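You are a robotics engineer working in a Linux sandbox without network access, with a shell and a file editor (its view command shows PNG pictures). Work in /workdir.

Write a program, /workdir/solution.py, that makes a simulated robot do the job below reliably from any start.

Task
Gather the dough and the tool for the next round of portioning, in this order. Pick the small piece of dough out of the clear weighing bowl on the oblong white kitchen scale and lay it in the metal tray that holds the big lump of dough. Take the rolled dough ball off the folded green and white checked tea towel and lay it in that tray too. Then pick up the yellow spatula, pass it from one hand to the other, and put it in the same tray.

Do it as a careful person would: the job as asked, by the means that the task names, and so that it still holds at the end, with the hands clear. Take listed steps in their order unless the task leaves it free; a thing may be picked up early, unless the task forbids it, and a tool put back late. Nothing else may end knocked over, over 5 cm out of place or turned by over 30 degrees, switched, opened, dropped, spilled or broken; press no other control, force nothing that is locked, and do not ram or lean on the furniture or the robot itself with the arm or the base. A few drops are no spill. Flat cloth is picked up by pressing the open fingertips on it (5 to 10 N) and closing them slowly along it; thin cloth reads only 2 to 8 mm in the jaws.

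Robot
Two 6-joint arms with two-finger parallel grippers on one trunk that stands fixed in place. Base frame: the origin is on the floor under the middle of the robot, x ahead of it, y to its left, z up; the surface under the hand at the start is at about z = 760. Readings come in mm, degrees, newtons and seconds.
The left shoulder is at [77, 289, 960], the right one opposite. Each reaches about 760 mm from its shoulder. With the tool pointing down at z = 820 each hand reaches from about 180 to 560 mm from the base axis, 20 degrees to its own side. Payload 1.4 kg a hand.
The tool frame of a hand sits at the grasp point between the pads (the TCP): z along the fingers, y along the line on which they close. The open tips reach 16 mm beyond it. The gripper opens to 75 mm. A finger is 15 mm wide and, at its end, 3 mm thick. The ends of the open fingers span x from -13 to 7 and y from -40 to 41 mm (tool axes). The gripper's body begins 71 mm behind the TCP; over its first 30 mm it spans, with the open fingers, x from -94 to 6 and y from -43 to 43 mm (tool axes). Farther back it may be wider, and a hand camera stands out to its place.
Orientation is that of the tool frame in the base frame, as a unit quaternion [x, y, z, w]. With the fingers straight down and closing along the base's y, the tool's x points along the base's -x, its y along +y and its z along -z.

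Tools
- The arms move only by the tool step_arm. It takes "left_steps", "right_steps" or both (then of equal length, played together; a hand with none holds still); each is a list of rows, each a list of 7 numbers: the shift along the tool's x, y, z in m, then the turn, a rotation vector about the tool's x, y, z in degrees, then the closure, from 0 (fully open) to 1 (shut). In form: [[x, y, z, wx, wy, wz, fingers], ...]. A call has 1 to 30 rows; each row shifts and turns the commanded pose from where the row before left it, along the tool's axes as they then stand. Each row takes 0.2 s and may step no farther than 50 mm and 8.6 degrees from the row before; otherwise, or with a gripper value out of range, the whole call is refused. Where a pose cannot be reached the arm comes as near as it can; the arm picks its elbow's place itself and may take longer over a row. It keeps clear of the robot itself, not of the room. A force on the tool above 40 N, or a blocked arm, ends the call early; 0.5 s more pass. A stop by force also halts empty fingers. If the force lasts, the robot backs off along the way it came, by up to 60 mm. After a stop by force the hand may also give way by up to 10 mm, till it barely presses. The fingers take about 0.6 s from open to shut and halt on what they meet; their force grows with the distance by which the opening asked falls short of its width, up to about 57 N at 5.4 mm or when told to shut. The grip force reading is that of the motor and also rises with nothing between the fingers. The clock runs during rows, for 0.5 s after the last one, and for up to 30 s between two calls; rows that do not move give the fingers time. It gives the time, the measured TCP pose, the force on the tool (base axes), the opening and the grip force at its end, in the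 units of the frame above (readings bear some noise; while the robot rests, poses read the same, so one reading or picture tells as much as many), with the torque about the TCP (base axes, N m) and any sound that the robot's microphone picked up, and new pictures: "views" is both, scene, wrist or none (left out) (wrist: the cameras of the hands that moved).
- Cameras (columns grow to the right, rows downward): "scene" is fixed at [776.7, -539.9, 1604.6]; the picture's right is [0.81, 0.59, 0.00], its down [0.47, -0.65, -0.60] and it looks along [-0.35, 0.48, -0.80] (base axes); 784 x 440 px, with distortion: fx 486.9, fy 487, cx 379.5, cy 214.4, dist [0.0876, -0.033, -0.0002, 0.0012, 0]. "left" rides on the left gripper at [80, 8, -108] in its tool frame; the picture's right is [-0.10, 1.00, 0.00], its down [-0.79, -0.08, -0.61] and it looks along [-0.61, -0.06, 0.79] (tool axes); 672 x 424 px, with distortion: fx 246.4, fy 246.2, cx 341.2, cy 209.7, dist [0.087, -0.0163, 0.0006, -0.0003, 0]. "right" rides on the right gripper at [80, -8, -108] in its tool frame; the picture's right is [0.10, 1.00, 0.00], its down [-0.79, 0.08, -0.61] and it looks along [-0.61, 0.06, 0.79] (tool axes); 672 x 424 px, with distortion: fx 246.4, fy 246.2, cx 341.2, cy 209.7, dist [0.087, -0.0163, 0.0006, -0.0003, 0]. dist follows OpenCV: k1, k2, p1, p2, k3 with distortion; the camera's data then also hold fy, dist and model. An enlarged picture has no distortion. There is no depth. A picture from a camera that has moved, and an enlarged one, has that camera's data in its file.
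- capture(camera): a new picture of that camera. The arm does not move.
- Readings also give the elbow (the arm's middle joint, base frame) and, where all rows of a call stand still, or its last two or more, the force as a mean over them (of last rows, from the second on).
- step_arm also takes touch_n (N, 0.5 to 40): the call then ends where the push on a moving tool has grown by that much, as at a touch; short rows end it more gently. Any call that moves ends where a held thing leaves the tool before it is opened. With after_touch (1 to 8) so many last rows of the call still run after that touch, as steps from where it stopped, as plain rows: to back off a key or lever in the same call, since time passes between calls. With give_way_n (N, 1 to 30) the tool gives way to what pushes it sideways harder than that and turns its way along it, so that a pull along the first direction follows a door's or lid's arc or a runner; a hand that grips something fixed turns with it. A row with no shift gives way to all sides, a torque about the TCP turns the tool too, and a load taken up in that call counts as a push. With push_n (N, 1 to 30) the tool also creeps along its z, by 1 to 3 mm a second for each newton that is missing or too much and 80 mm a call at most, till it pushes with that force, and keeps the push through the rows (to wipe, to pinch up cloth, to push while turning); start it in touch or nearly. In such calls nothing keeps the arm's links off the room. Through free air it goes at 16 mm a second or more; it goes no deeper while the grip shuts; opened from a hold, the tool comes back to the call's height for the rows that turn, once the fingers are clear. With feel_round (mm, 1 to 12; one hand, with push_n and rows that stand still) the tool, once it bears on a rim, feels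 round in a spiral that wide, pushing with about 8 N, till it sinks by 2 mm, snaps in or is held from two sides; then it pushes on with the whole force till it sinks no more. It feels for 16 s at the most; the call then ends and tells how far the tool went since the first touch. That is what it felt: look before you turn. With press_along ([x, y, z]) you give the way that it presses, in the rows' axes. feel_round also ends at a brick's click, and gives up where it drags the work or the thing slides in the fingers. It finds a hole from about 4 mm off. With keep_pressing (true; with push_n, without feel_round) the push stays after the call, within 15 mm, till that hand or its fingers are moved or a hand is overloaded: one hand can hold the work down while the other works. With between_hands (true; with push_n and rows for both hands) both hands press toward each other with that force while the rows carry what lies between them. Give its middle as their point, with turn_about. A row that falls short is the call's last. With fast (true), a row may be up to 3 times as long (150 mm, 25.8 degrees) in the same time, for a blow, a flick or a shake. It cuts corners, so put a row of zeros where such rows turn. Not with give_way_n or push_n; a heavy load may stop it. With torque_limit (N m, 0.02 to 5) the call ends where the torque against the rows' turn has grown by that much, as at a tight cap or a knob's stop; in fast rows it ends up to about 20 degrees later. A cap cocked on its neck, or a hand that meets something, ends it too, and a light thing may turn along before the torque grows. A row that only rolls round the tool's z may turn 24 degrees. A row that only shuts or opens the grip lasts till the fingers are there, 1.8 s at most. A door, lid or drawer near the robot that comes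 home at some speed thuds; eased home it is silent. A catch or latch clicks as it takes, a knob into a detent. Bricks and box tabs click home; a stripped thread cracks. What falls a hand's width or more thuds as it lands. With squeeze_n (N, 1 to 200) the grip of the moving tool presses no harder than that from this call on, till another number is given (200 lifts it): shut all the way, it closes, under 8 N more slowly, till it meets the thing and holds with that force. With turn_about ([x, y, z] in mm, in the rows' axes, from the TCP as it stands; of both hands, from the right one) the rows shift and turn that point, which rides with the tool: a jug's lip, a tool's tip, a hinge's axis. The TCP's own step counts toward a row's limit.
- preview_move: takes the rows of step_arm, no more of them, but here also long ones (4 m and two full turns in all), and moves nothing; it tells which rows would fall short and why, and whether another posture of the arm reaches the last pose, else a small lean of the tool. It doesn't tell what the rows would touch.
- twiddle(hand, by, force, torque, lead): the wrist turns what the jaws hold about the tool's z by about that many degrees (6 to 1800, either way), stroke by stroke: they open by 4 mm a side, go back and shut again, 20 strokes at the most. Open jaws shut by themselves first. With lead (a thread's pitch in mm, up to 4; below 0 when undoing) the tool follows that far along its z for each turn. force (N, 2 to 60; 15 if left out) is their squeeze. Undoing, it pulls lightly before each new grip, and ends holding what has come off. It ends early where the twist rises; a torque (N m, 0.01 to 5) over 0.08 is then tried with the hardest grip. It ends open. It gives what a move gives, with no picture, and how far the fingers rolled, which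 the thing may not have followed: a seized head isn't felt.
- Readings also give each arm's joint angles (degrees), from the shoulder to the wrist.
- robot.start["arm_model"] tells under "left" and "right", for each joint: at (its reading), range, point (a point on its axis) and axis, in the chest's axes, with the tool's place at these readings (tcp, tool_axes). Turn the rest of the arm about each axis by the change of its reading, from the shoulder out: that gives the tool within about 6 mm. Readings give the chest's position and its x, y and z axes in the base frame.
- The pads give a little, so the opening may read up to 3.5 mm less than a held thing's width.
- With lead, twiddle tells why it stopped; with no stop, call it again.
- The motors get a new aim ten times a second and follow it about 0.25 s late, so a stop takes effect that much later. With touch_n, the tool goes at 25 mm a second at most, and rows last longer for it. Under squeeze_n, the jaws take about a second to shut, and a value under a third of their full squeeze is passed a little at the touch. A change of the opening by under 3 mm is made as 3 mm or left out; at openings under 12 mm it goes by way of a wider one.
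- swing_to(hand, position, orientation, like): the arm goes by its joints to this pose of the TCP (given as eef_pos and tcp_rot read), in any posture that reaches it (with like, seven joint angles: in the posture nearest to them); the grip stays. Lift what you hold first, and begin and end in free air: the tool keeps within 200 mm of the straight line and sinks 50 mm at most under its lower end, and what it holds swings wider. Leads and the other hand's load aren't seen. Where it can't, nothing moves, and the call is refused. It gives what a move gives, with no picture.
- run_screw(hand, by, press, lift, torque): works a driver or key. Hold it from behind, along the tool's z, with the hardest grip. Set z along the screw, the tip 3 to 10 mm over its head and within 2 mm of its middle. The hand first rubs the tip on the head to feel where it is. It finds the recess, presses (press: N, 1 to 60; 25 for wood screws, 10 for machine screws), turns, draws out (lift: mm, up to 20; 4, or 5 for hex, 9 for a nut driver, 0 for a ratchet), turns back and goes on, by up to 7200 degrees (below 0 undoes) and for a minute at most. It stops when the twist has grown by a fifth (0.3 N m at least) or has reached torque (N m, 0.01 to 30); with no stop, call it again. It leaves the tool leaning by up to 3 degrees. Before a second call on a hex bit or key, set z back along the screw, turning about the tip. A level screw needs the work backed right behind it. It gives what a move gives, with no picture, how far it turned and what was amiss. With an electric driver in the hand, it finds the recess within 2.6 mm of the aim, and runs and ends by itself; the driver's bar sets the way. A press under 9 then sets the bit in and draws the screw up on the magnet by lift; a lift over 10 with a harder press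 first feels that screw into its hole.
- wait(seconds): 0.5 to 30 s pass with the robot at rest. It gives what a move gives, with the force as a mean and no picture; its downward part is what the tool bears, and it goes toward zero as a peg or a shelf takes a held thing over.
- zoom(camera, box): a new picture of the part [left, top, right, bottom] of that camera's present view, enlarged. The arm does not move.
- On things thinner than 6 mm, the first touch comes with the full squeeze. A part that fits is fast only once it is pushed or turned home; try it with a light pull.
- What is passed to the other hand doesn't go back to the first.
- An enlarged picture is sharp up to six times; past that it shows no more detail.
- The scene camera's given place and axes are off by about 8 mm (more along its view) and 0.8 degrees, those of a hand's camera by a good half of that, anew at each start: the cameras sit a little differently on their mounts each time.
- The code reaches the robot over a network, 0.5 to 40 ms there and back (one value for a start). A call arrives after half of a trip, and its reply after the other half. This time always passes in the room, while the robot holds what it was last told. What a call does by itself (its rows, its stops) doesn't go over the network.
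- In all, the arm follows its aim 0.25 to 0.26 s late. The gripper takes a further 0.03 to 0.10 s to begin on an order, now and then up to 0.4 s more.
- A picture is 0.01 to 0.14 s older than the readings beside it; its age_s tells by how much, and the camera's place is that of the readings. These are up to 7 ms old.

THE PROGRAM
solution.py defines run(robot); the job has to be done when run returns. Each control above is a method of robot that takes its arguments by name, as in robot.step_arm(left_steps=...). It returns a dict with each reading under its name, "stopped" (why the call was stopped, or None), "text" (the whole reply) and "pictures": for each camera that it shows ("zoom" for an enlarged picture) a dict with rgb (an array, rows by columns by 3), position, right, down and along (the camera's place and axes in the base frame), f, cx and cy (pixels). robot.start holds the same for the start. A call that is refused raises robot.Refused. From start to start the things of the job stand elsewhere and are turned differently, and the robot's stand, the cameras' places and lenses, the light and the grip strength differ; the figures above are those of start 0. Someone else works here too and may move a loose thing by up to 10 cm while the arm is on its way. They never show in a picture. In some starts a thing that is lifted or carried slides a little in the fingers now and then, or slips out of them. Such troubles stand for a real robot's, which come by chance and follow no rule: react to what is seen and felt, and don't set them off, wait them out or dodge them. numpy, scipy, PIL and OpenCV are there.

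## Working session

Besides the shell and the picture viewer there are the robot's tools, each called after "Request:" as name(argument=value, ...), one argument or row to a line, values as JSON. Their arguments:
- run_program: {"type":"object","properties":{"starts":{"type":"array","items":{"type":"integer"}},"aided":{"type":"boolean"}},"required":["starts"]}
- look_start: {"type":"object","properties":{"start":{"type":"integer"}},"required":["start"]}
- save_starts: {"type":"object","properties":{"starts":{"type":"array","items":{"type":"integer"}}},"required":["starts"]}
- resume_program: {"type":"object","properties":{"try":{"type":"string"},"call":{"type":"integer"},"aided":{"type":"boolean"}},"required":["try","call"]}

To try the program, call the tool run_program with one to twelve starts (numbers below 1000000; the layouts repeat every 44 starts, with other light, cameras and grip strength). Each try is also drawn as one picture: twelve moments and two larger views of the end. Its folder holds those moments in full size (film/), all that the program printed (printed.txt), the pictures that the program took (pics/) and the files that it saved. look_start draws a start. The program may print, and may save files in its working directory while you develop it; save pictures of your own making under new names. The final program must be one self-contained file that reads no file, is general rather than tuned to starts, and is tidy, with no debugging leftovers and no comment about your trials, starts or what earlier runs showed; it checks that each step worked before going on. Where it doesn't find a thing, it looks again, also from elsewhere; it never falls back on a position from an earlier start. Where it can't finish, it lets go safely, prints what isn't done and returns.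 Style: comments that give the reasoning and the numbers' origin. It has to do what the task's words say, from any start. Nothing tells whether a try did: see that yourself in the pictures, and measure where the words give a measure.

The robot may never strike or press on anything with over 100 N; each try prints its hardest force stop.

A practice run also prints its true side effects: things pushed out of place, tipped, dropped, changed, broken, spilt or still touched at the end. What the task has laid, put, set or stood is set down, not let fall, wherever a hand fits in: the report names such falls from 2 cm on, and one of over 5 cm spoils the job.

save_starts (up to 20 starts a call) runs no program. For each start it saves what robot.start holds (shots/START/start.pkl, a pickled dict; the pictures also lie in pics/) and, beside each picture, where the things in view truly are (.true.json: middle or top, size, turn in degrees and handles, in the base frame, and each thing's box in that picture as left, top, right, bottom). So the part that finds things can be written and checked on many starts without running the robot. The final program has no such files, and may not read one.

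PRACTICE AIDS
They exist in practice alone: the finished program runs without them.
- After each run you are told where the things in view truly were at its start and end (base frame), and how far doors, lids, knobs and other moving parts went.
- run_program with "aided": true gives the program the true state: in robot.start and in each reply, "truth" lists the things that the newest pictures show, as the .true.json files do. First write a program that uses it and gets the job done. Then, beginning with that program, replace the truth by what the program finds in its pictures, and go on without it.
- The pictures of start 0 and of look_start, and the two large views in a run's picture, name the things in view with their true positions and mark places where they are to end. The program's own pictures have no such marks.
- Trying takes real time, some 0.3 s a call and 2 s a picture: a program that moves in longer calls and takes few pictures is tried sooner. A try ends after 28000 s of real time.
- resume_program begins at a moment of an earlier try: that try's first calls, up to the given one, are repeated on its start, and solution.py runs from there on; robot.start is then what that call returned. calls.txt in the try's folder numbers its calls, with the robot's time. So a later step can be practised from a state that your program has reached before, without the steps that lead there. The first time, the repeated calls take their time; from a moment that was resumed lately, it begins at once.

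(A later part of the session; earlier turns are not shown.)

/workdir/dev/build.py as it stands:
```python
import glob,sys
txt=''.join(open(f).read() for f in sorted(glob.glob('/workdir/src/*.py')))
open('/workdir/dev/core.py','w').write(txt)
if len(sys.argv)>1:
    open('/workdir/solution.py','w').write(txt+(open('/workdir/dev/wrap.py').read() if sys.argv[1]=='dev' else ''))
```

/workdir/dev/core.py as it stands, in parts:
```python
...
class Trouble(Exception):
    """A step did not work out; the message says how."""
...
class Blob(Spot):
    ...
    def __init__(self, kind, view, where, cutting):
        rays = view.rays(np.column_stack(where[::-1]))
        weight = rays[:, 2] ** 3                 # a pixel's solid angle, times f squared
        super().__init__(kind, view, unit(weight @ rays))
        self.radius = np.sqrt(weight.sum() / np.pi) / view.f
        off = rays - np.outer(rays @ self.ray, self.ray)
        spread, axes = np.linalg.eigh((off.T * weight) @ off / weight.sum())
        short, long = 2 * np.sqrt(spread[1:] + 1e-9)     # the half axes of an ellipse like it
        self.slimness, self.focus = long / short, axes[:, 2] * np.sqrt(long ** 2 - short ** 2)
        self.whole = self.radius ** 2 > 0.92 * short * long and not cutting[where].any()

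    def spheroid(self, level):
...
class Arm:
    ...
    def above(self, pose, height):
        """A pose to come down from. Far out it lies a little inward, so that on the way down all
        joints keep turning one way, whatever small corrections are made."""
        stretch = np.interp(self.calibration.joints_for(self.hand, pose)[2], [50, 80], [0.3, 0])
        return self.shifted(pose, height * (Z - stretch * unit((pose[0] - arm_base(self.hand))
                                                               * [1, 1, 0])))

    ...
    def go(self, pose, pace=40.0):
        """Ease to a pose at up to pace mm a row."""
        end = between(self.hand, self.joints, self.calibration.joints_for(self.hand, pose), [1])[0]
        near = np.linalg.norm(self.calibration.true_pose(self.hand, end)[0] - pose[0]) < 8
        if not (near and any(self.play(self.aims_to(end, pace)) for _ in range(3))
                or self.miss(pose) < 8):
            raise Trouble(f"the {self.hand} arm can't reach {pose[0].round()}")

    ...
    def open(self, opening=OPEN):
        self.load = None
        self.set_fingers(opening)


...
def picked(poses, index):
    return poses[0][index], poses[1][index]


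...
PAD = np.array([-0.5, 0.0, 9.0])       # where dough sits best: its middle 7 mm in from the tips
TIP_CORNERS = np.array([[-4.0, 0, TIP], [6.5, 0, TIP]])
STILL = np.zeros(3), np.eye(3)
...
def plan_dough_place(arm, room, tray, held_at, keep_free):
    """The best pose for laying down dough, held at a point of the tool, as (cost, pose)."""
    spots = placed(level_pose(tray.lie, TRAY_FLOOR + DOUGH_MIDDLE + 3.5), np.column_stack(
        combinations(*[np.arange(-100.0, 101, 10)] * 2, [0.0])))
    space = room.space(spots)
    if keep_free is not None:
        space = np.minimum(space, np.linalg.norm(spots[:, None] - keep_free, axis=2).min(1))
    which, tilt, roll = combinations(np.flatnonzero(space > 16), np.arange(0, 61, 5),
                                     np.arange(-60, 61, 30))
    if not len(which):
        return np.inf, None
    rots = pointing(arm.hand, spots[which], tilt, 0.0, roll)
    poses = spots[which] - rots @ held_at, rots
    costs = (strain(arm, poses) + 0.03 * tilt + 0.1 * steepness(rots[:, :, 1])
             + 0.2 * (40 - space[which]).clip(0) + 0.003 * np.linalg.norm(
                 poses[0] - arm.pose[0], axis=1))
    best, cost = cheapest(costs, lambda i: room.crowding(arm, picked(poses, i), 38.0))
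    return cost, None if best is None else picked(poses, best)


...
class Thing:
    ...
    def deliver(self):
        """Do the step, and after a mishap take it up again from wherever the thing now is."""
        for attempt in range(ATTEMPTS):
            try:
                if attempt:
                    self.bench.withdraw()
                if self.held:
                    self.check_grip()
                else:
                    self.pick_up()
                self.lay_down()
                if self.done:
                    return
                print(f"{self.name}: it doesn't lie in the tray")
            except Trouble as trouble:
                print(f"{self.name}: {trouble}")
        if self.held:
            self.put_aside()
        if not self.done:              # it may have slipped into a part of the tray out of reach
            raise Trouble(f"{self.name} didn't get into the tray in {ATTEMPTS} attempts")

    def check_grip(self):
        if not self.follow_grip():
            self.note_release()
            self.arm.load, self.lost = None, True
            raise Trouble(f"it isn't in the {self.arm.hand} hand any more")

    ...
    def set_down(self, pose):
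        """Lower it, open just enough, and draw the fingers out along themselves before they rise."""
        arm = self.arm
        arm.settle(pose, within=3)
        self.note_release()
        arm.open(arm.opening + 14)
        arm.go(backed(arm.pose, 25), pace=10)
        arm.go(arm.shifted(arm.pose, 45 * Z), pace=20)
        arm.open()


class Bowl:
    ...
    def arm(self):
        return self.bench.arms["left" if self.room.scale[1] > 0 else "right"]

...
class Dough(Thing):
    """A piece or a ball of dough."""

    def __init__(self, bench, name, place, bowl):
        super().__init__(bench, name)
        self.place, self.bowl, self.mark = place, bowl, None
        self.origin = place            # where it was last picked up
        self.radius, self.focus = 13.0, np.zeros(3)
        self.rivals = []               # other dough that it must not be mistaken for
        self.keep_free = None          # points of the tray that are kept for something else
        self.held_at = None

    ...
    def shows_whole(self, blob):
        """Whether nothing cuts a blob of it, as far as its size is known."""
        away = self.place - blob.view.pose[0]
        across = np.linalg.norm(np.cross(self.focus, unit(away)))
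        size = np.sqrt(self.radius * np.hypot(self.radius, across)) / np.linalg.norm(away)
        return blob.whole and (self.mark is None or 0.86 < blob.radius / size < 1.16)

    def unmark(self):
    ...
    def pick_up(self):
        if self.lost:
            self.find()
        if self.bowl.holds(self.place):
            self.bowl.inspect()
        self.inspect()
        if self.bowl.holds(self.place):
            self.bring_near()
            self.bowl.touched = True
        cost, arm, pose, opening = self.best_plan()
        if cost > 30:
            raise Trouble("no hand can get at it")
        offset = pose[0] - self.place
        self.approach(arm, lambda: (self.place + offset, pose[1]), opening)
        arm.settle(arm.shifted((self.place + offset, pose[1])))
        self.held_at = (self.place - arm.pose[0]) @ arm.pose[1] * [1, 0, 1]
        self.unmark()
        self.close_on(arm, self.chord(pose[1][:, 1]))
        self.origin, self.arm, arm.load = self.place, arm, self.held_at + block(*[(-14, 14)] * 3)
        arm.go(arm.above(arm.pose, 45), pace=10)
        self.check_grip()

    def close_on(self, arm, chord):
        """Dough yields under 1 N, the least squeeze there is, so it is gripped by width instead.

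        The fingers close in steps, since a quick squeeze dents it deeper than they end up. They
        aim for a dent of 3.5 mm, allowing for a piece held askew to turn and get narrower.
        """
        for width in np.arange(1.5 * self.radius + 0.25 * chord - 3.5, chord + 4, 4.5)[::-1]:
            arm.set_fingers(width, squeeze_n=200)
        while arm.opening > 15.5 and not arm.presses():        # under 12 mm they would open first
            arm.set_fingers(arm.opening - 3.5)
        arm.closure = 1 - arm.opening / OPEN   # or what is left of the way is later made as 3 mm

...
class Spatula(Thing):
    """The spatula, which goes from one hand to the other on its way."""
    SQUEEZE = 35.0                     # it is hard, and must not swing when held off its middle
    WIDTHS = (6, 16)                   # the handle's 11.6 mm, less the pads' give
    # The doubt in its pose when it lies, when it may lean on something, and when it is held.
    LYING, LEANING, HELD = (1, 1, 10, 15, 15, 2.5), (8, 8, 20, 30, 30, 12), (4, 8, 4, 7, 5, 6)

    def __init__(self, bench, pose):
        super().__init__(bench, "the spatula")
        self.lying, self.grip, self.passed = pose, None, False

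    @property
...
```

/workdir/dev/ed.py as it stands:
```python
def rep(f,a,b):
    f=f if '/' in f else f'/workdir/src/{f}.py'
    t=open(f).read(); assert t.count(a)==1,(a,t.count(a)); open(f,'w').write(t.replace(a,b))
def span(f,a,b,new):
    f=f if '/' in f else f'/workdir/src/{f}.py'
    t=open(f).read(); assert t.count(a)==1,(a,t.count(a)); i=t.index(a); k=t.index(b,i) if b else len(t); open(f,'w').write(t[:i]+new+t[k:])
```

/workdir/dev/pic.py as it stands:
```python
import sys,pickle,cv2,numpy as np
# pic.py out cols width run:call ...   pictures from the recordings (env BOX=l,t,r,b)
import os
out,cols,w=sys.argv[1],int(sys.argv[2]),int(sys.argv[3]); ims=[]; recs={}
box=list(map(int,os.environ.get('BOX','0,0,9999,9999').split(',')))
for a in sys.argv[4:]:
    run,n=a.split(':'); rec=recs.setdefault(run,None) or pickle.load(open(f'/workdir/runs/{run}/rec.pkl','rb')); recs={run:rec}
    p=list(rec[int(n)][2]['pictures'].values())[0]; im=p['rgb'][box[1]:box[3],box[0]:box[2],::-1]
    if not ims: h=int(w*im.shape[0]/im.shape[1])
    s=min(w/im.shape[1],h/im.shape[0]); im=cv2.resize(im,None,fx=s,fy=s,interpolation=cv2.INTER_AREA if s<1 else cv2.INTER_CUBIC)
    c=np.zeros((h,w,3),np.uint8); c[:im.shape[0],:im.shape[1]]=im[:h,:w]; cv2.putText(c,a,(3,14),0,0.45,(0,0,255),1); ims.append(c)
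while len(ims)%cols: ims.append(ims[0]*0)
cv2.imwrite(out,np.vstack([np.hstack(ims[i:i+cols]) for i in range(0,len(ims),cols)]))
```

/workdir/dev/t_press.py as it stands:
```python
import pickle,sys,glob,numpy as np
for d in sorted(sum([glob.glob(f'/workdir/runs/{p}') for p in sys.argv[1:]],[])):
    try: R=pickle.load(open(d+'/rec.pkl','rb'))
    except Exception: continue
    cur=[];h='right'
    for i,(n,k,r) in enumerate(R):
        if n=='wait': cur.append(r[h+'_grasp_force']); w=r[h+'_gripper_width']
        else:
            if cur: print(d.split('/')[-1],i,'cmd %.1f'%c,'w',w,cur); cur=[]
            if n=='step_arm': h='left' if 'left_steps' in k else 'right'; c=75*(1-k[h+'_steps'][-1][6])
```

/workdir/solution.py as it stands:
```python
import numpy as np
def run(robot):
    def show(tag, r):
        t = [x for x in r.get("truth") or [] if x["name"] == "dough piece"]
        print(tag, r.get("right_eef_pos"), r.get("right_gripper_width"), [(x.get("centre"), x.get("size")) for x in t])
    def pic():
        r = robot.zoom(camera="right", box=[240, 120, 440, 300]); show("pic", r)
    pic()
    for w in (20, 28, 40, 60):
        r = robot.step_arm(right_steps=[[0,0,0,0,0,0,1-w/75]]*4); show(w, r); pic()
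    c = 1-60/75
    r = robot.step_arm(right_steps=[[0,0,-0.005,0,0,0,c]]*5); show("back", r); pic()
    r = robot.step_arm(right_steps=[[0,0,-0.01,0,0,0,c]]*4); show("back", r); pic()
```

```bash
cd /workdir/dev; cp -r ../src ../src_bak3; python - <<'EOF'
from ed import *
rep('b_view','''        self.whole = self.radius ** 2 > 0.92 * short * long and not cutting[where].any()
''','''        self.cut = cutting[where].any()
        self.whole = self.radius ** 2 > 0.92 * short * long and not self.cut
''')
rep('i_job','''        """Whether nothing cuts a blob of it, as far as its size is known."""
''','''        """Whether nothing cuts a blob of it, as far as is known; a grip spoils its round shape."""
''')
rep('i_job','''        return blob.whole and (self.mark is None or 0.86 < blob.radius / size < 1.16)
''','''        whole = blob.whole if self.arm is None else not blob.cut
        return whole and (self.mark is None or 0.86 < blob.radius / size < 1.16)
''')
rep('i_job','''        arm.open(arm.opening + 14)
''','''        arm.open(self.RELEASE)
''')
rep('i_job','''    """A piece or a ball of dough."""
''','''    """A piece or a ball of dough."""
    RELEASE = DOUGH_RELEASE
''')
rep('i_job','''    WIDTHS = (6, 16) ''','''    RELEASE = 24.0
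    WIDTHS = (6, 16) ''')
rep('g_plan','''TIP_CORNERS = ''','''DOUGH_RELEASE = 46.0                   # it bulges round the fingers' edges, and would catch on them
TIP_CORNERS = ''')
rep('g_plan','picked(poses, i), 38.0))','picked(poses, i), DOUGH_RELEASE))')
rep('i_job','''        aim for a dent of 3.5 mm,''','''        aim for a dent of 4.5 mm,''')
rep('i_job','0.25 * chord - 3.5,','0.25 * chord - 4.5,')
rep('i_job','''        arm.go(arm.above(arm.pose, 45), pace=10)
        self.check_grip()

    def close_on''','''        self.check_grip()
        low, gripped_at = arm.pose, self.held_at
        arm.go(arm.above(low, 45), pace=10)
        self.check_grip()
        if np.linalg.norm(self.held_at - gripped_at) > 4:      # it would slide on, and fall
            self.set_down((low[0] + low[1] @ (gripped_at - self.held_at), low[1]))
            raise Trouble("it slides in the fingers")

    def close_on''')
EOF
cd ..; python dev/build.py dev; grep -n "RELEASE" solution.py
```

```text
1189:DOUGH_RELEASE = 46.0                   # it bulges round the fingers' edges, and would catch on them
1296:    best, cost = cheapest(costs, lambda i: room.crowding(arm, picked(poses, i), DOUGH_RELEASE))
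1729:        arm.open(self.RELEASE)
1818:    RELEASE = DOUGH_RELEASE
1979:    RELEASE = 24.0
```

Request:
run_program(
  starts=[76,34,83,8,10,11,12,15,20,23],
  aided=true,
)

```text
start 76: the program ran to its end; ended at 638 s after 308 calls; force stops 0; side effects: none; picture: runs/039_start76/film.png
truly, at the start (base frame, mm): dough piece middle [763.0, 218.0, 812.0]; work tray top [558.0, 373.0, 763.0], turned -41.0 degrees; dough ball middle [502.0, 106.0, 786.0]; spatula middle [247.0, 198.0, 763.0], turned 50.0 degrees; work tray middle [558.0, 373.0, 774.0], turned -41.0 degrees; dough ball middle [330.0, 468.0, 773.0]; dough ball middle [407.0, 474.0, 774.0]; dough ball middle [366.0, 499.0, 774.0]; dough ball middle [329.0, 535.0, 772.0]; dough ball middle [438.0, 510.0, 773.0]; dough ball middle [393.0, 532.0, 772.0]; dough piece middle [510.0, 410.0, 770.0]; dough ball middle [299.0, 566.0, 774.0]; tray of dough balls middle [311.0, 560.0, 774.0], turned -42.0 degrees; dough ball middle [361.0, 568.0, 773.0]; folded tea towel middle [467.0, 106.0, 768.0], turned -45.0 degrees
truly, at the end (base frame, mm): dough piece middle [760.0, 234.0, 812.0]; work tray top [558.0, 373.0, 763.0], turned -41.0 degrees; dough ball middle [502.0, 106.0, 786.0]; spatula middle [247.0, 198.0, 763.0], turned 50.0 degrees; work tray middle [558.0, 373.0, 774.0], turned -41.0 degrees; dough ball middle [330.0, 468.0, 773.0]; dough ball middle [299.0, 566.0, 774.0]; dough ball middle [329.0, 535.0, 772.0]; dough ball middle [263.0, 603.0, 773.0]; tray of dough balls middle [311.0, 560.0, 774.0], turned -42.0 degrees; dough ball middle [366.0, 499.0, 774.0]; dough ball middle [224.0, 625.0, 774.0]; dough ball middle [318.0, 605.0, 773.0]; dough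 ball middle [361.0, 568.0, 773.0]; dough ball middle [285.0, 630.0, 772.0]; dough ball middle [393.0, 532.0, 772.0]
truly, parts that move: scale zero button slides from 0 (shut) to 2 (open) mm: -0 at the start, -0 to -0 on the way, -0 at the end; scale power button slides from 0 (shut) to 2 (open) mm: -0 at the start, -0 to -0 on the way, -0 at the end; round scale power button slides from 0 (shut) to 2 (open) mm: -0 at the start, -0 to -0 on the way, -0 at the end; round scale tare button slides from 0 (shut) to 2 (open) mm: -0 at the start, -0 to -0 on the way, -0 at the end
the piece of dough: it isn't in the left hand any more
the piece of dough: it isn't in the left hand any more
the piece of dough: it isn't in the left hand any more
the piece of dough: it isn't in the left hand any more
the piece of dough: it isn't in the left hand any more
the piece of dough: it isn't in the left hand any more
the piece of dough: it isn't in the left hand any more
the piece of dough: it isn't in the left hand any more
Stopped: the piece of dough didn't get into the tray in 8 attempts. Still to be put in the tray: the piece of dough, the dough ball, the spatula.

start 34: the program ran to its end; ended at 351 s after 183 calls; force stops 0; side effects: none; picture: runs/039_start34/film.png
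truly, at the start (base frame, mm): dough piece middle [288.0, -692.0, 812.0]; work tray top [443.0, -487.0, 763.0], turned -131.0 degrees; dough ball middle [177.0, -431.0, 786.0]; spatula middle [232.0, -179.0, 763.0], turned -48.0 degrees; work tray middle [443.0, -487.0, 774.0], turned -131.0 degrees; folded tea towel middle [177.0, -396.0, 768.0], turned -135.0 degrees; dough piece middle [480.0, -440.0, 770.0]; dough piece middle [438.0, -505.0, 773.0]; dough piece middle [432.0, -539.0, 771.0]; dough ball middle [545.0, -337.0, 774.0]; dough piece middle [457.0, -528.0, 772.0]; dough ball middle [538.0, -259.0, 773.0]; scale power button middle [302.0, -622.0, 787.0], slid to -0.0 (shut 0.0, open 2.0); dough ball middle [570.0, -295.0, 774.0]; scale zero button middle [215.0, -609.0, 787.0], slid to -0.0 (shut 0.0, open 2.0); dough piece middle [447.0, -577.0, 770.0]
truly, at the end (base frame, mm): dough piece middle [374.0, -550.0, 771.0]; work tray top [444.0, -488.0, 763.0], turned -131.0 degrees; dough ball middle [378.0, -503.0, 773.0]; spatula middle [364.0, -439.0, 766.0], turned 47.0 degrees; work tray middle [444.0, -488.0, 774.0], turned -131.0 degrees; folded tea towel middle [176.0, -396.0, 768.0], turned -135.0 degrees; scale zero button middle [215.0, -609.0, 787.0], slid to -0.0 (shut 0.0, open 2.0); scale power button middle [302.0, -622.0, 787.0], slid to -0.0 (shut 0.0, open 2.0); weighing bowl middle [245.0, -701.0, 833.0], turned 172.0 degrees; kitchen scale middle [248.0, -677.0, 780.0], turned 171.0 degrees; dough piece middle [439.0, -505.0, 773.0]; dough piece middle [433.0, -540.0, 771.0]; dough piece middle [458.0, -529.0, 772.0]; dough piece middle [448.0, -578.0, 770.0]; dough piece middle [481.0, -440.0, 770.0]; dough piece middle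 [471.0, -563.0, 771.0]
truly, parts that move: scale power button slides from 0 (shut) to 2 (open) mm: -0 at the start, -0 to -0 on the way, -0 at the end; scale zero button slides from 0 (shut) to 2 (open) mm: -0 at the start, -0 to -0 on the way, -0 at the end; round scale power button slides from 0 (shut) to 2 (open) mm: -0 at the start, -0 to -0 on the way, -0 at the end; round scale tare button slides from 0 (shut) to 2 (open) mm: -0 at the start, -0 to -0 on the way, -0 at the end
the piece of dough: it slides in the fingers
the spatula: it has been moved

start 83: the program ran to its end; ended at 444 s after 243 calls; force stops 0; side effects: none; picture: runs/039_start83/film.png
truly, at the start (base frame, mm): dough piece middle [288.0, -692.0, 812.0]; work tray top [443.0, -487.0, 763.0], turned -131.0 degrees; dough ball middle [177.0, -431.0, 786.0]; spatula middle [310.0, -154.0, 763.0], turned -45.0 degrees; work tray middle [443.0, -487.0, 774.0], turned -131.0 degrees; folded tea towel middle [177.0, -396.0, 768.0], turned -135.0 degrees; dough piece middle [480.0, -440.0, 770.0]; dough ball middle [538.0, -259.0, 773.0]; dough ball middle [545.0, -337.0, 774.0]; dough piece middle [439.0, -504.0, 773.0]; dough ball middle [570.0, -295.0, 774.0]; dough piece middle [432.0, -539.0, 771.0]; dough piece middle [457.0, -528.0, 772.0]; scale zero button middle [215.0, -609.0, 787.0], slid to -0.0 (shut 0.0, open 2.0); dough ball middle [580.0, -367.0, 773.0]; scale power button middle [302.0, -622.0, 787.0], slid to -0.0 (shut 0.0, open 2.0)
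truly, at the end (base frame, mm): dough piece middle [313.0, -499.0, 773.0]; work tray top [443.0, -487.0, 763.0], turned -131.0 degrees; dough ball middle [385.0, -566.0, 773.0]; spatula middle [396.0, -438.0, 766.0], turned 61.0 degrees; work tray middle [443.0, -487.0, 774.0], turned -131.0 degrees; folded tea towel middle [175.0, -395.0, 768.0], turned -135.0 degrees; scale zero button middle [215.0, -609.0, 787.0], slid to -0.0 (shut 0.0, open 2.0); scale power button middle [302.0, -622.0, 787.0], slid to -0.0 (shut 0.0, open 2.0); weighing bowl middle [244.0, -707.0, 833.0], turned 171.0 degrees; kitchen scale middle [248.0, -677.0, 780.0], turned 171.0 degrees; dough piece middle [439.0, -505.0, 773.0]; dough piece middle [432.0, -539.0, 771.0]; dough piece middle [457.0, -528.0, 772.0]; dough piece middle [448.0, -577.0, 770.0]; dough piece middle [480.0, -440.0, 770.0]; dough piece middle [470.0, -562.0, 771.0]
truly, parts that move: scale zero button slides from 0 (shut) to 2 (open) mm: -0 at the start, -0 to -0 on the way, -0 at the end; scale power button slides from 0 (shut) to 2 (open) mm: -0 at the start, -0 to -0 on the way, -0 at the end; round scale tare button slides from 0 (shut) to 2 (open) mm: -0 at the start, -0 to -0 on the way, -0 at the end; round scale power button slides from 0 (shut) to 2 (open) mm: -0 at the start, -0 to -0 on the way, -0 at the end
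the piece of dough: it isn't in the right hand any more
the piece of dough: it isn't in the right hand any more
the piece of dough: it isn't in the right hand any more
the dough ball: it isn't in the right hand any more
the dough ball: the right arm was stopped: stopped in row 4 (right hand): the held thing left the tool; the commanded pose is now the measured one

start 8: the program ran to its end; ended at 281 s after 137 calls; force stops 0; side effects: none; picture: runs/039_start8/film.png
truly, at the start (base frame, mm): dough piece middle [643.0, -386.0, 812.0]; work tray top [608.0, -131.0, 763.0], turned -86.0 degrees; dough ball middle [380.0, -280.0, 786.0]; spatula middle [272.0, -71.0, 763.0], turned -1.0 degrees; work tray middle [608.0, -131.0, 774.0], turned -86.0 degrees; folded tea towel middle [355.0, -255.0, 768.0], turned -90.0 degrees; dough ball middle [514.0, 97.0, 773.0]; scale zero button middle [532.0, -379.0, 787.0], slid to -0.0 (shut 0.0, open 2.0); scale power button middle [603.0, -327.0, 787.0], slid to -0.0 (shut 0.0, open 2.0); dough ball middle [562.0, 94.0, 774.0]; dough ball middle [574.0, 47.0, 774.0]; dough piece middle [617.0, -147.0, 773.0]; dough ball middle [561.0, 145.0, 772.0]; dough piece middle [637.0, -176.0, 771.0]; dough piece middle [601.0, -71.0, 770.0]; dough ball middle [561.0, 189.0, 774.0]
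truly, at the end (base frame, mm): dough piece middle [505.0, -193.0, 771.0]; work tray top [608.0, -131.0, 763.0], turned -86.0 degrees; dough ball middle [506.0, -135.0, 773.0]; spatula middle [553.0, -137.0, 766.0], turned -89.0 degrees; work tray middle [608.0, -131.0, 774.0], turned -86.0 degrees; folded tea towel middle [355.0, -255.0, 768.0], turned -90.0 degrees; scale zero button middle [532.0, -379.0, 787.0], slid to -0.0 (shut 0.0, open 2.0); weighing bowl middle [624.0, -434.0, 833.0], turned -147.0 degrees; kitchen scale middle [604.0, -404.0, 780.0], turned -144.0 degrees
truly, parts that move: scale zero button slides from 0 (shut) to 2 (open) mm: -0 at the start, -0 to -0 on the way, -0 at the end; scale power button slides from 0 (shut) to 2 (open) mm: -0 at the start, -0 to -0 on the way, -0 at the end; round scale power button slides from 0 (shut) to 2 (open) mm: -0 at the start, -0 to -0 on the way, -0 at the end; round scale tare button slides from 0 (shut) to 2 (open) mm: -0 at the start, -0 to -0 on the way, -0 at the end

start 10: the program ran to its end; ended at 347 s after 161 calls; force stops 0; side effects: none; picture: runs/039_start10/film.png
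truly, at the start (base frame, mm): dough piece middle [693.0, -286.0, 812.0]; work tray top [658.0, -31.0, 763.0], turned -86.0 degrees; dough ball middle [430.0, -180.0, 786.0]; spatula middle [331.0, 38.0, 763.0], turned 165.0 degrees; work tray middle [658.0, -31.0, 774.0], turned -86.0 degrees; folded tea towel middle [405.0, -155.0, 768.0], turned -90.0 degrees; dough ball middle [564.0, 197.0, 773.0]; dough ball middle [624.0, 147.0, 774.0]; dough ball middle [612.0, 194.0, 774.0]; scale zero button middle [582.0, -279.0, 787.0], slid to -0.0 (shut 0.0, open 2.0); dough piece middle [651.0, 29.0, 770.0]
truly, at the end (base frame, mm): dough piece middle [657.0, -119.0, 771.0]; work tray top [658.0, -31.0, 763.0], turned -86.0 degrees; dough ball middle [627.0, -16.0, 773.0]; spatula middle [577.0, -23.0, 766.0], turned 90.0 degrees; work tray middle [658.0, -31.0, 774.0], turned -86.0 degrees; folded tea towel middle [405.0, -155.0, 768.0], turned -90.0 degrees
truly, parts that move: scale zero button slides from 0 (shut) to 2 (open) mm: -0 at the start, -0 to -0 on the way, -0 at the end; scale power button slides from 0 (shut) to 2 (open) mm: -0 at the start, -0 to -0 on the way, -0 at the end; round scale tare button slides from 0 (shut) to 2 (open) mm: -0 at the start, -0 to -0 on the way, -0 at the end; round scale power button slides from 0 (shut) to 2 (open) mm: -0 at the start, -0 to -0 on the way, -0 at the end

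start 11: the program ran to its end; ended at 274 s after 134 calls; force stops 0; side effects: none; picture: runs/039_start11/film.png
truly, at the start (base frame, mm): dough piece middle [643.0, -336.0, 812.0]; work tray top [608.0, -81.0, 763.0], turned -86.0 degrees; dough ball middle [380.0, -230.0, 786.0]; spatula middle [247.0, 40.0, 763.0], turned 112.0 degrees; work tray middle [608.0, -81.0, 774.0], turned -86.0 degrees; folded tea towel middle [355.0, -205.0, 768.0], turned -90.0 degrees; scale zero button middle [532.0, -329.0, 787.0], slid to -0.0 (shut 0.0, open 2.0); dough ball middle [514.0, 147.0, 773.0]; scale power button middle [604.0, -277.0, 787.0], slid to -0.0 (shut 0.0, open 2.0); dough ball middle [562.0, 144.0, 774.0]; dough ball middle [574.0, 97.0, 774.0]; weighing bowl middle [622.0, -379.0, 833.0], turned -144.0 degrees; dough ball middle [561.0, 195.0, 772.0]; kitchen scale middle [604.0, -354.0, 780.0], turned -144.0 degrees; dough piece middle [617.0, -97.0, 773.0]; dough ball middle [561.0, 239.0, 774.0]
truly, at the end (base frame, mm): dough piece middle [609.0, -169.0, 771.0]; work tray top [608.0, -81.0, 763.0], turned -86.0 degrees; dough ball middle [515.0, -140.0, 773.0]; spatula middle [561.0, -96.0, 766.0], turned 93.0 degrees; work tray middle [608.0, -81.0, 774.0], turned -86.0 degrees; folded tea towel middle [355.0, -205.0, 768.0], turned -90.0 degrees; scale zero button middle [532.0, -329.0, 787.0], slid to -0.0 (shut 0.0, open 2.0)
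truly, parts that move: scale zero button slides from 0 (shut) to 2 (open) mm: -0 at the start, -0 to -0 on the way, -0 at the end; scale power button slides from 0 (shut) to 2 (open) mm: -0 at the start, -0 to -0 on the way, -0 at the end; round scale tare button slides from 0 (shut) to 2 (open) mm: -0 at the start, -0 to -0 on the way, -0 at the end; round scale power button slides from 0 (shut) to 2 (open) mm: -0 at the start, -0 to -0 on the way, -0 at the end

start 12: the program ran to its end; ended at 297 s after 136 calls; force stops 0; side effects: none; picture: runs/039_start12/film.png
truly, at the start (base frame, mm): dough piece middle [643.0, -336.0, 812.0]; work tray top [608.0, -81.0, 763.0], turned -86.0 degrees; dough ball middle [380.0, -230.0, 786.0]; spatula middle [216.0, 8.0, 763.0], turned 108.0 degrees; work tray middle [608.0, -81.0, 774.0], turned -86.0 degrees; folded tea towel middle [355.0, -205.0, 768.0], turned -90.0 degrees; dough ball middle [514.0, 147.0, 773.0]; dough ball middle [562.0, 144.0, 774.0]; dough ball middle [574.0, 97.0, 774.0]; scale zero button middle [532.0, -329.0, 787.0], slid to -0.0 (shut 0.0, open 2.0); dough ball middle [561.0, 195.0, 772.0]; dough ball middle [561.0, 239.0, 774.0]; tray of dough balls middle [566.0, 225.0, 774.0], turned -87.0 degrees; dough ball middle [604.0, 148.0, 772.0]; scale power button middle [604.0, -277.0, 787.0], slid to -0.0 (shut 0.0, open 2.0); dough piece middle [601.0, -21.0, 770.0]
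truly, at the end (base frame, mm): dough piece middle [606.0, -173.0, 771.0]; work tray top [608.0, -81.0, 763.0], turned -86.0 degrees; dough ball middle [517.0, -142.0, 773.0]; spatula middle [556.0, -55.0, 766.0], turned 111.0 degrees; work tray middle [608.0, -81.0, 774.0], turned -86.0 degrees; folded tea towel middle [355.0, -205.0, 768.0], turned -90.0 degrees; scale zero button middle [532.0, -329.0, 787.0], slid to -0.0 (shut 0.0, open 2.0); dough ball middle [550.0, 334.0, 774.0]
truly, parts that move: scale zero button slides from 0 (shut) to 2 (open) mm: -0 at the start, -0 to -0 on the way, -0 at the end; scale power button slides from 0 (shut) to 2 (open) mm: -0 at the start, -0 to -0 on the way, -0 at the end; round scale power button slides from 0 (shut) to 2 (open) mm: -0 at the start, -0 to -0 on the way, -0 at the end; round scale tare button slides from 0 (shut) to 2 (open) mm: -0 at the start, -0 to -0 on the way, -0 at the end

start 15: the program ran to its end; ended at 263 s after 131 calls; force stops 0; side effects: none; picture: runs/039_start15/film.png
truly, at the start (base frame, mm): dough piece middle [643.0, -336.0, 812.0]; work tray top [608.0, -81.0, 763.0], turned -86.0 degrees; dough ball middle [380.0, -230.0, 786.0]; spatula middle [266.0, -39.0, 763.0], turned -166.0 degrees; work tray middle [608.0, -81.0, 774.0], turned -86.0 degrees; folded tea towel middle [355.0, -205.0, 768.0], turned -90.0 degrees; dough ball middle [514.0, 148.0, 773.0]; scale zero button middle [532.0, -328.0, 787.0], slid to -0.0 (shut 0.0, open 2.0); dough ball middle [561.0, 145.0, 774.0]; dough ball middle [574.0, 97.0, 774.0]; dough ball middle [561.0, 195.0, 772.0]; scale power button middle [604.0, -277.0, 787.0], slid to -0.0 (shut 0.0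, open 2.0); dough piece middle [617.0, -97.0, 773.0]; dough piece middle [601.0, -21.0, 770.0]; dough ball middle [561.0, 239.0, 774.0]; tray of dough balls middle [566.0, 226.0, 774.0], turned -87.0 degrees
truly, at the end (base frame, mm): dough piece middle [603.0, -168.0, 771.0]; work tray top [608.0, -81.0, 763.0], turned -86.0 degrees; dough ball middle [512.0, -136.0, 773.0]; spatula middle [545.0, -64.0, 766.0], turned -71.0 degrees; work tray middle [608.0, -81.0, 774.0], turned -86.0 degrees; folded tea towel middle [355.0, -206.0, 768.0], turned -90.0 degrees; scale zero button middle [532.0, -328.0, 787.0], slid to -0.0 (shut 0.0, open 2.0); weighing bowl middle [624.0, -385.0, 833.0], turned -147.0 degrees
truly, parts that move: scale zero button slides from 0 (shut) to 2 (open) mm: -0 at the start, -0 to -0 on the way, -0 at the end; scale power button slides from 0 (shut) to 2 (open) mm: -0 at the start, -0 to -0 on the way, -0 at the end; round scale tare button slides from 0 (shut) to 2 (open) mm: -0 at the start, -0 to -0 on the way, -0 at the end; round scale power button slides from 0 (shut) to 2 (open) mm: -0 at the start, -0 to -0 on the way, -0 at the end

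start 20: the program ran to its end; ended at 259 s after 127 calls; force stops 0; side effects: none; picture: runs/039_start20/film.png
truly, at the start (base frame, mm): dough piece middle [643.0, -336.0, 812.0]; work tray top [608.0, -81.0, 763.0], turned -86.0 degrees; dough ball middle [380.0, -230.0, 786.0]; spatula middle [252.0, 84.0, 763.0], turned -137.0 degrees; work tray middle [608.0, -81.0, 774.0], turned -86.0 degrees; folded tea towel middle [355.0, -205.0, 768.0], turned -90.0 degrees; dough ball middle [514.0, 148.0, 773.0]; scale zero button middle [532.0, -328.0, 787.0], slid to -0.0 (shut 0.0, open 2.0); dough ball middle [561.0, 145.0, 774.0]; dough ball middle [574.0, 97.0, 774.0]; dough ball middle [561.0, 195.0, 772.0]; scale power button middle [604.0, -277.0, 787.0], slid to -0.0 (shut 0.0, open 2.0); dough ball middle [561.0, 239.0, 774.0]; tray of dough balls middle [566.0, 226.0, 774.0], turned -87.0 degrees; dough ball middle [604.0, 148.0, 772.0]; dough ball middle [620.0, 101.0, 773.0]
truly, at the end (base frame, mm): dough piece middle [591.0, -161.0, 771.0]; work tray top [608.0, -81.0, 763.0], turned -86.0 degrees; dough ball middle [567.0, -88.0, 773.0]; spatula middle [519.0, -71.0, 766.0], turned 92.0 degrees; work tray middle [608.0, -81.0, 774.0], turned -86.0 degrees; folded tea towel middle [355.0, -205.0, 768.0], turned -90.0 degrees; scale zero button middle [532.0, -328.0, 787.0], slid to -0.0 (shut 0.0, open 2.0)
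truly, parts that move: scale zero button slides from 0 (shut) to 2 (open) mm: -0 at the start, -0 to -0 on the way, -0 at the end; scale power button slides from 0 (shut) to 2 (open) mm: -0 at the start, -0 to -0 on the way, -0 at the end; round scale tare button slides from 0 (shut) to 2 (open) mm: -0 at the start, -0 to -0 on the way, -0 at the end; round scale power button slides from 0 (shut) to 2 (open) mm: -0 at the start, -0 to -0 on the way, -0 at the end

start 23: the program ran to its end; ended at 269 s after 130 calls; force stops 0; side effects: none; picture: runs/039_start23/film.png
truly, at the start (base frame, mm): dough piece middle [643.0, -386.0, 812.0]; work tray top [608.0, -131.0, 763.0], turned -86.0 degrees; dough ball middle [380.0, -280.0, 786.0]; spatula middle [243.0, 1.0, 763.0], turned -53.0 degrees; work tray middle [608.0, -131.0, 774.0], turned -86.0 degrees; folded tea towel middle [355.0, -255.0, 768.0], turned -90.0 degrees; dough ball middle [514.0, 97.0, 773.0]; dough ball middle [562.0, 94.0, 774.0]; dough ball middle [561.0, 145.0, 772.0]; dough ball middle [574.0, 47.0, 774.0]; dough ball middle [561.0, 189.0, 774.0]; scale zero button middle [532.0, -379.0, 787.0], slid to -0.0 (shut 0.0, open 2.0); tray of dough balls middle [566.0, 175.0, 774.0], turned -87.0 degrees; dough ball middle [562.0, 241.0, 773.0]; dough ball middle [604.0, 98.0, 772.0]; dough piece middle [617.0, -147.0, 773.0]
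truly, at the end (base frame, mm): dough piece middle [521.0, -223.0, 771.0]; work tray top [608.0, -131.0, 763.0], turned -86.0 degrees; dough ball middle [510.0, -128.0, 773.0]; spatula middle [536.0, -105.0, 766.0], turned 108.0 degrees; work tray middle [608.0, -131.0, 774.0], turned -86.0 degrees; folded tea towel middle [355.0, -255.0, 768.0], turned -90.0 degrees; scale zero button middle [532.0, -379.0, 787.0], slid to -0.0 (shut 0.0, open 2.0); weighing bowl middle [624.0, -430.0, 833.0], turned -146.0 degrees; kitchen scale middle [604.0, -404.0, 780.0], turned -144.0 degrees
truly, parts that move: scale zero button slides from 0 (shut) to 2 (open) mm: -0 at the start, -0 to -0 on the way, -0 at the end; scale power button slides from 0 (shut) to 2 (open) mm: -0 at the start, -0 to -0 on the way, -0 at the end; round scale power button slides from 0 (shut) to 2 (open) mm: -0 at the start, -0 to -0 on the way, -0 at the end; round scale tare button slides from 0 (shut) to 2 (open) mm: -0 at the start, -0 to -0 on the way, -0 at the end
```

```bash
cd /workdir; grep -h "follow_grip\|presses\|settle\|plan_dough_grip.*open" runs/039_start76/log.txt | grep -v "right" | cut -c1-170; python dev/t_press.py 039_start76
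```

```text
[20] plan_dough_grip 20.2 left [760.1 218.5 823.4] tilt 55 q [-9. 78. 29. 17.  8. -6.] radius 13.0 focus [0. 0. 0.] crowd 13.2 open 40 (0.1s)
[22] plan_dough_grip 30.5 left [762.3 218.7 824.1] tilt 58 q [-9. 75. 38.  9.  8. -6.] radius 8.9 focus [ -3.7 -17.8   0. ] crowd 15.6 open 54 (0.1s)
[25] settle left miss [-2.   1.1 -0.5] rot [-0.1  0.2  0.1] (0.0s)
[42] settle left miss [0.3 0.6 1.8] rot [-0.2 -0.2 -0.2] (0.0s)
[54] plan_dough_grip 10.9 left [699.5 185.4 823.8] tilt 42 q [ -8.  70.  37.  31. -12.  -5.] radius 8.9 focus [ -3.7 -17.8   0. ] crowd 0.3 open 54 (0.1s)
[56] plan_dough_grip 3.3 left [697.8 180.1 823.1] tilt 42 q [ -8.  70.  38.  30. -12.  -5.] radius 12.4 focus [-15.4   3.7   0. ] crowd 0.0 open 39 (0.1s)
[66] settle left miss [2.4 1.4 2.1] rot [ 0.1 -0.5  0.1] (0.0s)
[71] presses True 20.6 (0.0s)
[72] follow_grip False [ 4.7 -0.  11.8] err [2.3 6.  1.7] (0.1s)
[79] plan_dough_grip 3.9 left [700.8 178.1 823.1] tilt 42 q [ -9.  72.  35.  32. -12.  -5.] radius 12.4 focus [-15.4   3.7   0. ] crowd 0.3 open 39 (0.1s)
[81] plan_dough_grip 3.1 left [700.8 180.1 823.1] tilt 42 q [-9. 70. 38. 29. -8. -1.] radius 12.3 focus [-15.6   4.7   0. ] crowd 0.0 open 39 (0.1s)
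[81] plan_dough_grip 3.1 left [700.8 180.1 823.1] tilt 42 q [-9. 70. 38. 29. -8. -1.] radius 12.3 focus [-15.6   4.7   0. ] crowd 0.0 open 39 (0.1s)
[91] settle left miss [-0.8 -1.   2.4] rot [ 0.1 -0.2  0.1] (0.0s)
[94] presses True 20.6 (0.0s)
[95] follow_grip False [ 3.   0.  13.3] err [2.6 3.5 0.5] (0.1s)
[102] plan_dough_grip 4.4 left [700.2 181.8 823.1] tilt 42 q [ -8.  74.  31.  35. -16. -10.] radius 12.3 focus [-15.6   4.7   0. ] crowd 0.4 open 39 (0.1s)
[104] plan_dough_grip 3.9 left [700.2 184.2 823.1] tilt 42 q [ -7.  73.  32.  34. -16. -10.] radius 12.2 focus [-15.5   5.3   0. ] crowd 0.0 open 39 (0.1s)
[104] plan_dough_grip 3.9 left [700.2 184.2 823.1] tilt 42 q [ -7.  73.  32.  34. -16. -10.] radius 12.2 focus [-15.5   5.3   0. ] crowd 0.0 open 39 (0.1s)
[114] settle left miss [1.8 1.4 2.1] rot [-0.   0.1  0.1] (0.0s)
[117] presses True 19.6 (0.0s)
[118] follow_grip False [ 4.1 -0.  12.4] err [2.9 4.2 1.3] (0.1s)
[125] plan_dough_grip 4.6 left [700.3 180.5 823.4] tilt 39 q [-10.  75.  27.  38.  -4.   3.] radius 12.2 focus [-15.5   5.3   0. ] crowd 0.3 open 39 (0.1s)
[127] plan_dough_grip 4.5 left [699.5 182.9 823.1] tilt 42 q [ -8.  73.  32.  34. -15. -10.] radius 12.2 focus [-15.4   6.    0. ] crowd 0.7 open 39 (0.1s)
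[127] plan_dough_grip 4.5 left [699.5 182.9 823.1] tilt 42 q [ -8.  73.  32.  34. -15. -10.] radius 12.2 focus [-15.4   6.    0. ] crowd 0.7 open 39 (0.1s)
[135] settle left miss [-0.3  1.4  1.1] rot [-0.1 -0.3  0.1] (0.0s)
[140] presses True 19.6 (0.0s)
[141] follow_grip False [ 2.1 -0.  12.8] err [3.5 4.6 1. ] (0.1s)
[148] plan_dough_grip 5.0 left [702.2 185.7 823.1] tilt 42 q [ -7.  74.  30.  35. -15. -10.] radius 12.2 focus [-15.4   6.    0. ] crowd 1.0 open 38 (0.1s)
[150] plan_dough_grip 6.2 left [698.7 185.2 823.4] tilt 39 q [-9. 75. 27. 38. -8. -2.] radius 12.0 focus [-15.3   7.    0. ] crowd 2.0 open 39 (0.1s)
[150] plan_dough_grip 6.2 left [698.7 185.2 823.4] tilt 39 q [-9. 75. 27. 38. -8. -2.] radius 12.0 focus [-15.3   7.    0. ] crowd 2.0 open 39 (0.1s)
[158] settle left miss [ 1.6 -0.1  0.6] rot [-0.  -0.4  0.2] (0.0s)
[168] presses False 20.6 (0.0s)
[172] presses True 16.8 (0.0s)
[173] follow_grip False [ 3.5 -0.  10.8] err [1.7 6.6 0.4] (0.1s)
[180] plan_dough_grip 3.2 left [697.6 192.8 823.1] tilt 42 q [ -7.  71.  37.  31. -15. -10.] radius 12.0 focus [-15.3   7.    0. ] crowd 0.0 open 38 (0.1s)
[182] plan_dough_grip 3.3 left [693.9 194.  823.3] tilt 39 q [-8. 71. 36. 34. -8. -1.] radius 11.3 focus [-17.7   7.3   0. ] crowd 0.0 open 37 (0.1s)
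[182] plan_dough_grip 3.3 left [693.9 194.  823.3] tilt 39 q [-8. 71. 36. 34. -8. -1.] radius 11.3 focus [-17.7   7.3   0. ] crowd 0.0 open 37 (0.1s)
[190] settle left miss [-0.  -0.3  0.8] rot [-0.1 -0.2  0. ] (0.0s)
[195] presses True 17.8 (0.0s)
[196] follow_grip False [ 2.3  0.  11.8] err [0.5 6.4 1.4] (0.1s)
[203] plan_dough_grip 3.8 left [698.  197.2 823.3] tilt 39 q [-8. 73. 32. 36. -8. -1.] radius 11.3 focus [-17.7   7.3   0. ] crowd 0.0 open 37 (0.1s)
[205] plan_dough_grip 3.5 left [694.5 201.3 823.3] tilt 39 q [ -7.  72.  33.  36. -11.  -6.] radius 11.3 focus [-17.8   7.1   0. ] crowd 0.0 open 37 (0.1s)
[205] plan_dough_grip 3.5 left [694.5 201.3 823.3] tilt 39 q [ -7.  72.  33.  36. -11.  -6.] radius 11.3 focus [-17.8   7.1   0. ] crowd 0.0 open 37 (0.1s)
[213] settle left miss [-1.7 -0.  -0.1] rot [-0.   0.3 -0.1] (0.0s)
[220] presses True 17.8 (0.0s)
[221] follow_grip False [ 0.4  0.  12.1] err [1.6 3.3 1.6] (0.1s)
[228] plan_dough_grip 8.4 left [685.2 209.5 823.5] tilt 36 q [ -6.  72.  31.  41. -11.  -7.] radius 11.3 focus [-17.8   7.1   0. ] crowd 4.8 open 37 (0.2s)
[230] plan_dough_grip 13.3 left [684.7 209.2 823.4] tilt 39 q [ -4.  74.  27.  43. -21. -20.] radius 11.3 focus [  9.5 -14.5   0. ] crowd 8.0 open 40 (0.2s)
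[233] settle left miss [-0.6  0.7 -1.7] rot [ 0.3  0.4 -0. ] (0.0s)
[246] plan_dough_grip 10.4 left [688.6 166.1 825.1] tilt 43 q [ -8.  71.  35.  34. -20.  -8.] radius 11.3 focus [  9.5 -14.5   0. ] crowd 2.2 open 42 (0.2s)
[248] plan_dough_grip 6.2 left [686.4 162.7 825.2] tilt 37 q [-11.  74.  28.  40.  -6.   9.] radius 11.4 focus [-15.3   3.1   0. ] crowd 0.0 open 37 (0.2s)
[259] settle left miss [ 2.3 -1.8  6.9] rot [-0.1 -0.9 -0.2] (0.0s)
[264] presses True 17.8 (0.0s)
[265] follow_grip True [ 9.1  0.  16.1] err [2.  1.6 1.3] (0.1s)
[267] follow_grip False [ 9.1  0.  16.1] err [-12.6   6.8  41.5] (0.1s)
[276] settle left miss [-1.9 -0.6 -0.6] rot [-0.   0.2  0.1] (0.0s)
[294] settle left miss [-1.   1.4 -0.2] rot [ 0.   0.1 -0.1] (0.0s)
039_start76 72 cmd 20.3 w 20.6 [0.0, 0.4, 0.3]
039_start76 95 cmd 20.2 w 20.6 [0.5]
039_start76 118 cmd 20.0 w 19.6 [0.7]
039_start76 141 cmd 19.9 w 19.6 [0.2, 0.1, 0.7]
039_start76 169 cmd 19.6 w 20.6 [0.1, 0.0, 0.1, 0.0, 0.0, 0.0, 0.0, 0.0]
039_start76 173 cmd 17.1 w 16.8 [0.4, 0.1, 0.6]
039_start76 196 cmd 18.2 w 17.8 [0.3, 0.0, 0.4]
039_start76 221 cmd 18.2 w 17.8 [0.3, 0.3, 0.1, 0.1, 0.4]
039_start76 265 cmd 18.3 w 17.8 [0.4, 0.2, 0.2]
```

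```bash
cd /workdir; BOX=240,120,440,300 python dev/pic.py dev/m1.png 4 400 039_start76:72 039_start76:95 039_start76:173 039_start76:265; for r in runs/039_start{34,83,8,10,11,12,15,20,23}; do echo $r; grep -h "follow_grip\|presses" $r/log.txt | grep -v "grip \[" | cut -c1-70 | sed 's/follow_grip/fg/;s/(0.0s)//;s/err.*//' | tr '\n' ' '; echo; done
```

```text
runs/039_start34
[37] presses True 20.3  [38] fg True [-0.1  0.   9.9]  [40] fg True [ 3.4  0.  12.5]  [71] presses True 18.9  [72] fg True [-0.6  0.  10.7]  [74] fg True [-0.3  0.  10.9]  [79] fg True [-0.8  0.  10.5]  [105] presses False 24.1  [107] presses True 19.2  [108] fg True [-2.1  0.  10.2]  [110] fg True [ 0.   0.  11.7]  [115] fg True [ 0.   0.  11.7]  
runs/039_start83
[45] presses False 19.9  [47] presses True 16.9  [48] fg True [-2.  -0.   9.7]  [50] fg False [-2.  -0.   9.7]  [69] fg True [-0.   0.   9.6]  [71] fg False [-0.   0.   9.6]  [91] fg True [-0.5  0.   9.9]  [93] fg False [-0.5  0.   9.9]  [112] fg True [-0.9  0.  10.7]  [114] fg True [-1.5  0.  10.3]  [119] fg True [-0.   0.  11.3]  [140] presses True 24.6  [141] fg False [-1.4 -0.  11.4]  [179] presses True 23.2  [180] fg True [ 1.3  0.  13.8]  [182] fg True [ 0.8  0.  13.5]  [187] fg True [ 0.9  0.  13.6]  
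runs/039_start8
[34] presses True 20.1  [35] fg True [ 2.8  0.  11.8]  [37] fg True [ 2.8  0.  11.7]  [42] fg True [ 2.6  0.  11.7]  [69] presses False 23.0  [71] presses True 19.0  [72] fg True [-2.6  0.   8.9]  [74] fg True [-2.5  0.   9. ]  [79] fg True [-2.6  0.   8.9]  
runs/039_start10
[52] presses True 19.8  [53] fg True [-1.   0.  11.8]  [55] fg True [-0.   0.  12.5]  [61] fg True [ 2.6  0.  14.3]  [82] presses True 23.0  [83] fg True [-2.1  0.   9.9]  [85] fg True [-1.9  0.  10.1]  [89] fg True [-2.8  0.   9.4]  
runs/039_start11
[34] presses True 19.9  [35] fg True [ 2.   0.  10.8]  [37] fg True [ 2.1  0.  10.9]  [42] fg True [ 1.8  0.  10.7]  [70] presses True 23.0  [71] fg True [-0.6  0.   8.8]  [73] fg True [-0.5  0.   8.8]  [78] fg True [-0.3  0.   9. ]  
runs/039_start12
[33] presses True 20.1  [34] fg True [ 4.1  0.  12.9]  [36] fg True [ 4.3  0.  13. ]  [41] fg True [ 4.6  0.  13.2]  [64] presses True 23.1  [65] fg True [-1.1  0.  10.4]  [67] fg True [-0.7  0.  10.7]  [72] fg True [-0.7  0.  10.7]  
runs/039_start15
[33] presses True 20.1  [34] fg True [ 2.   0.  10.2]  [36] fg True [ 2.2  0.  10.4]  [41] fg True [ 1.8  0.  10.1]  [62] presses True 23.1  [63] fg True [-2.7  0.   9.3]  [65] fg True [-2.5  0.   9.4]  [70] fg True [-2.4  0.   9.5]  
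runs/039_start20
[34] presses True 20.0  [35] fg True [ 3.2  0.  12.4]  [37] fg True [ 3.4  0.  12.5]  [42] fg True [ 1.6  0.  11.3]  [66] presses True 22.9  [67] fg True [-2.6  0.   9.4]  [69] fg True [-2.3  0.   9.6]  [74] fg True [-4.6  0.   7.9]  
runs/039_start23
[34] presses True 20.1  [35] fg True [ 2.2  0.  14. ]  [37] fg True [ 2.3  0.  14. ]  [42] fg True [ 1.8  0.  13.7]  [63] presses True 23.4  [64] fg True [-1.6  0.  11. ]  [66] fg True [-1.3  0.  11.1]  [71] fg True [-1.4  0.  11.1]  
```

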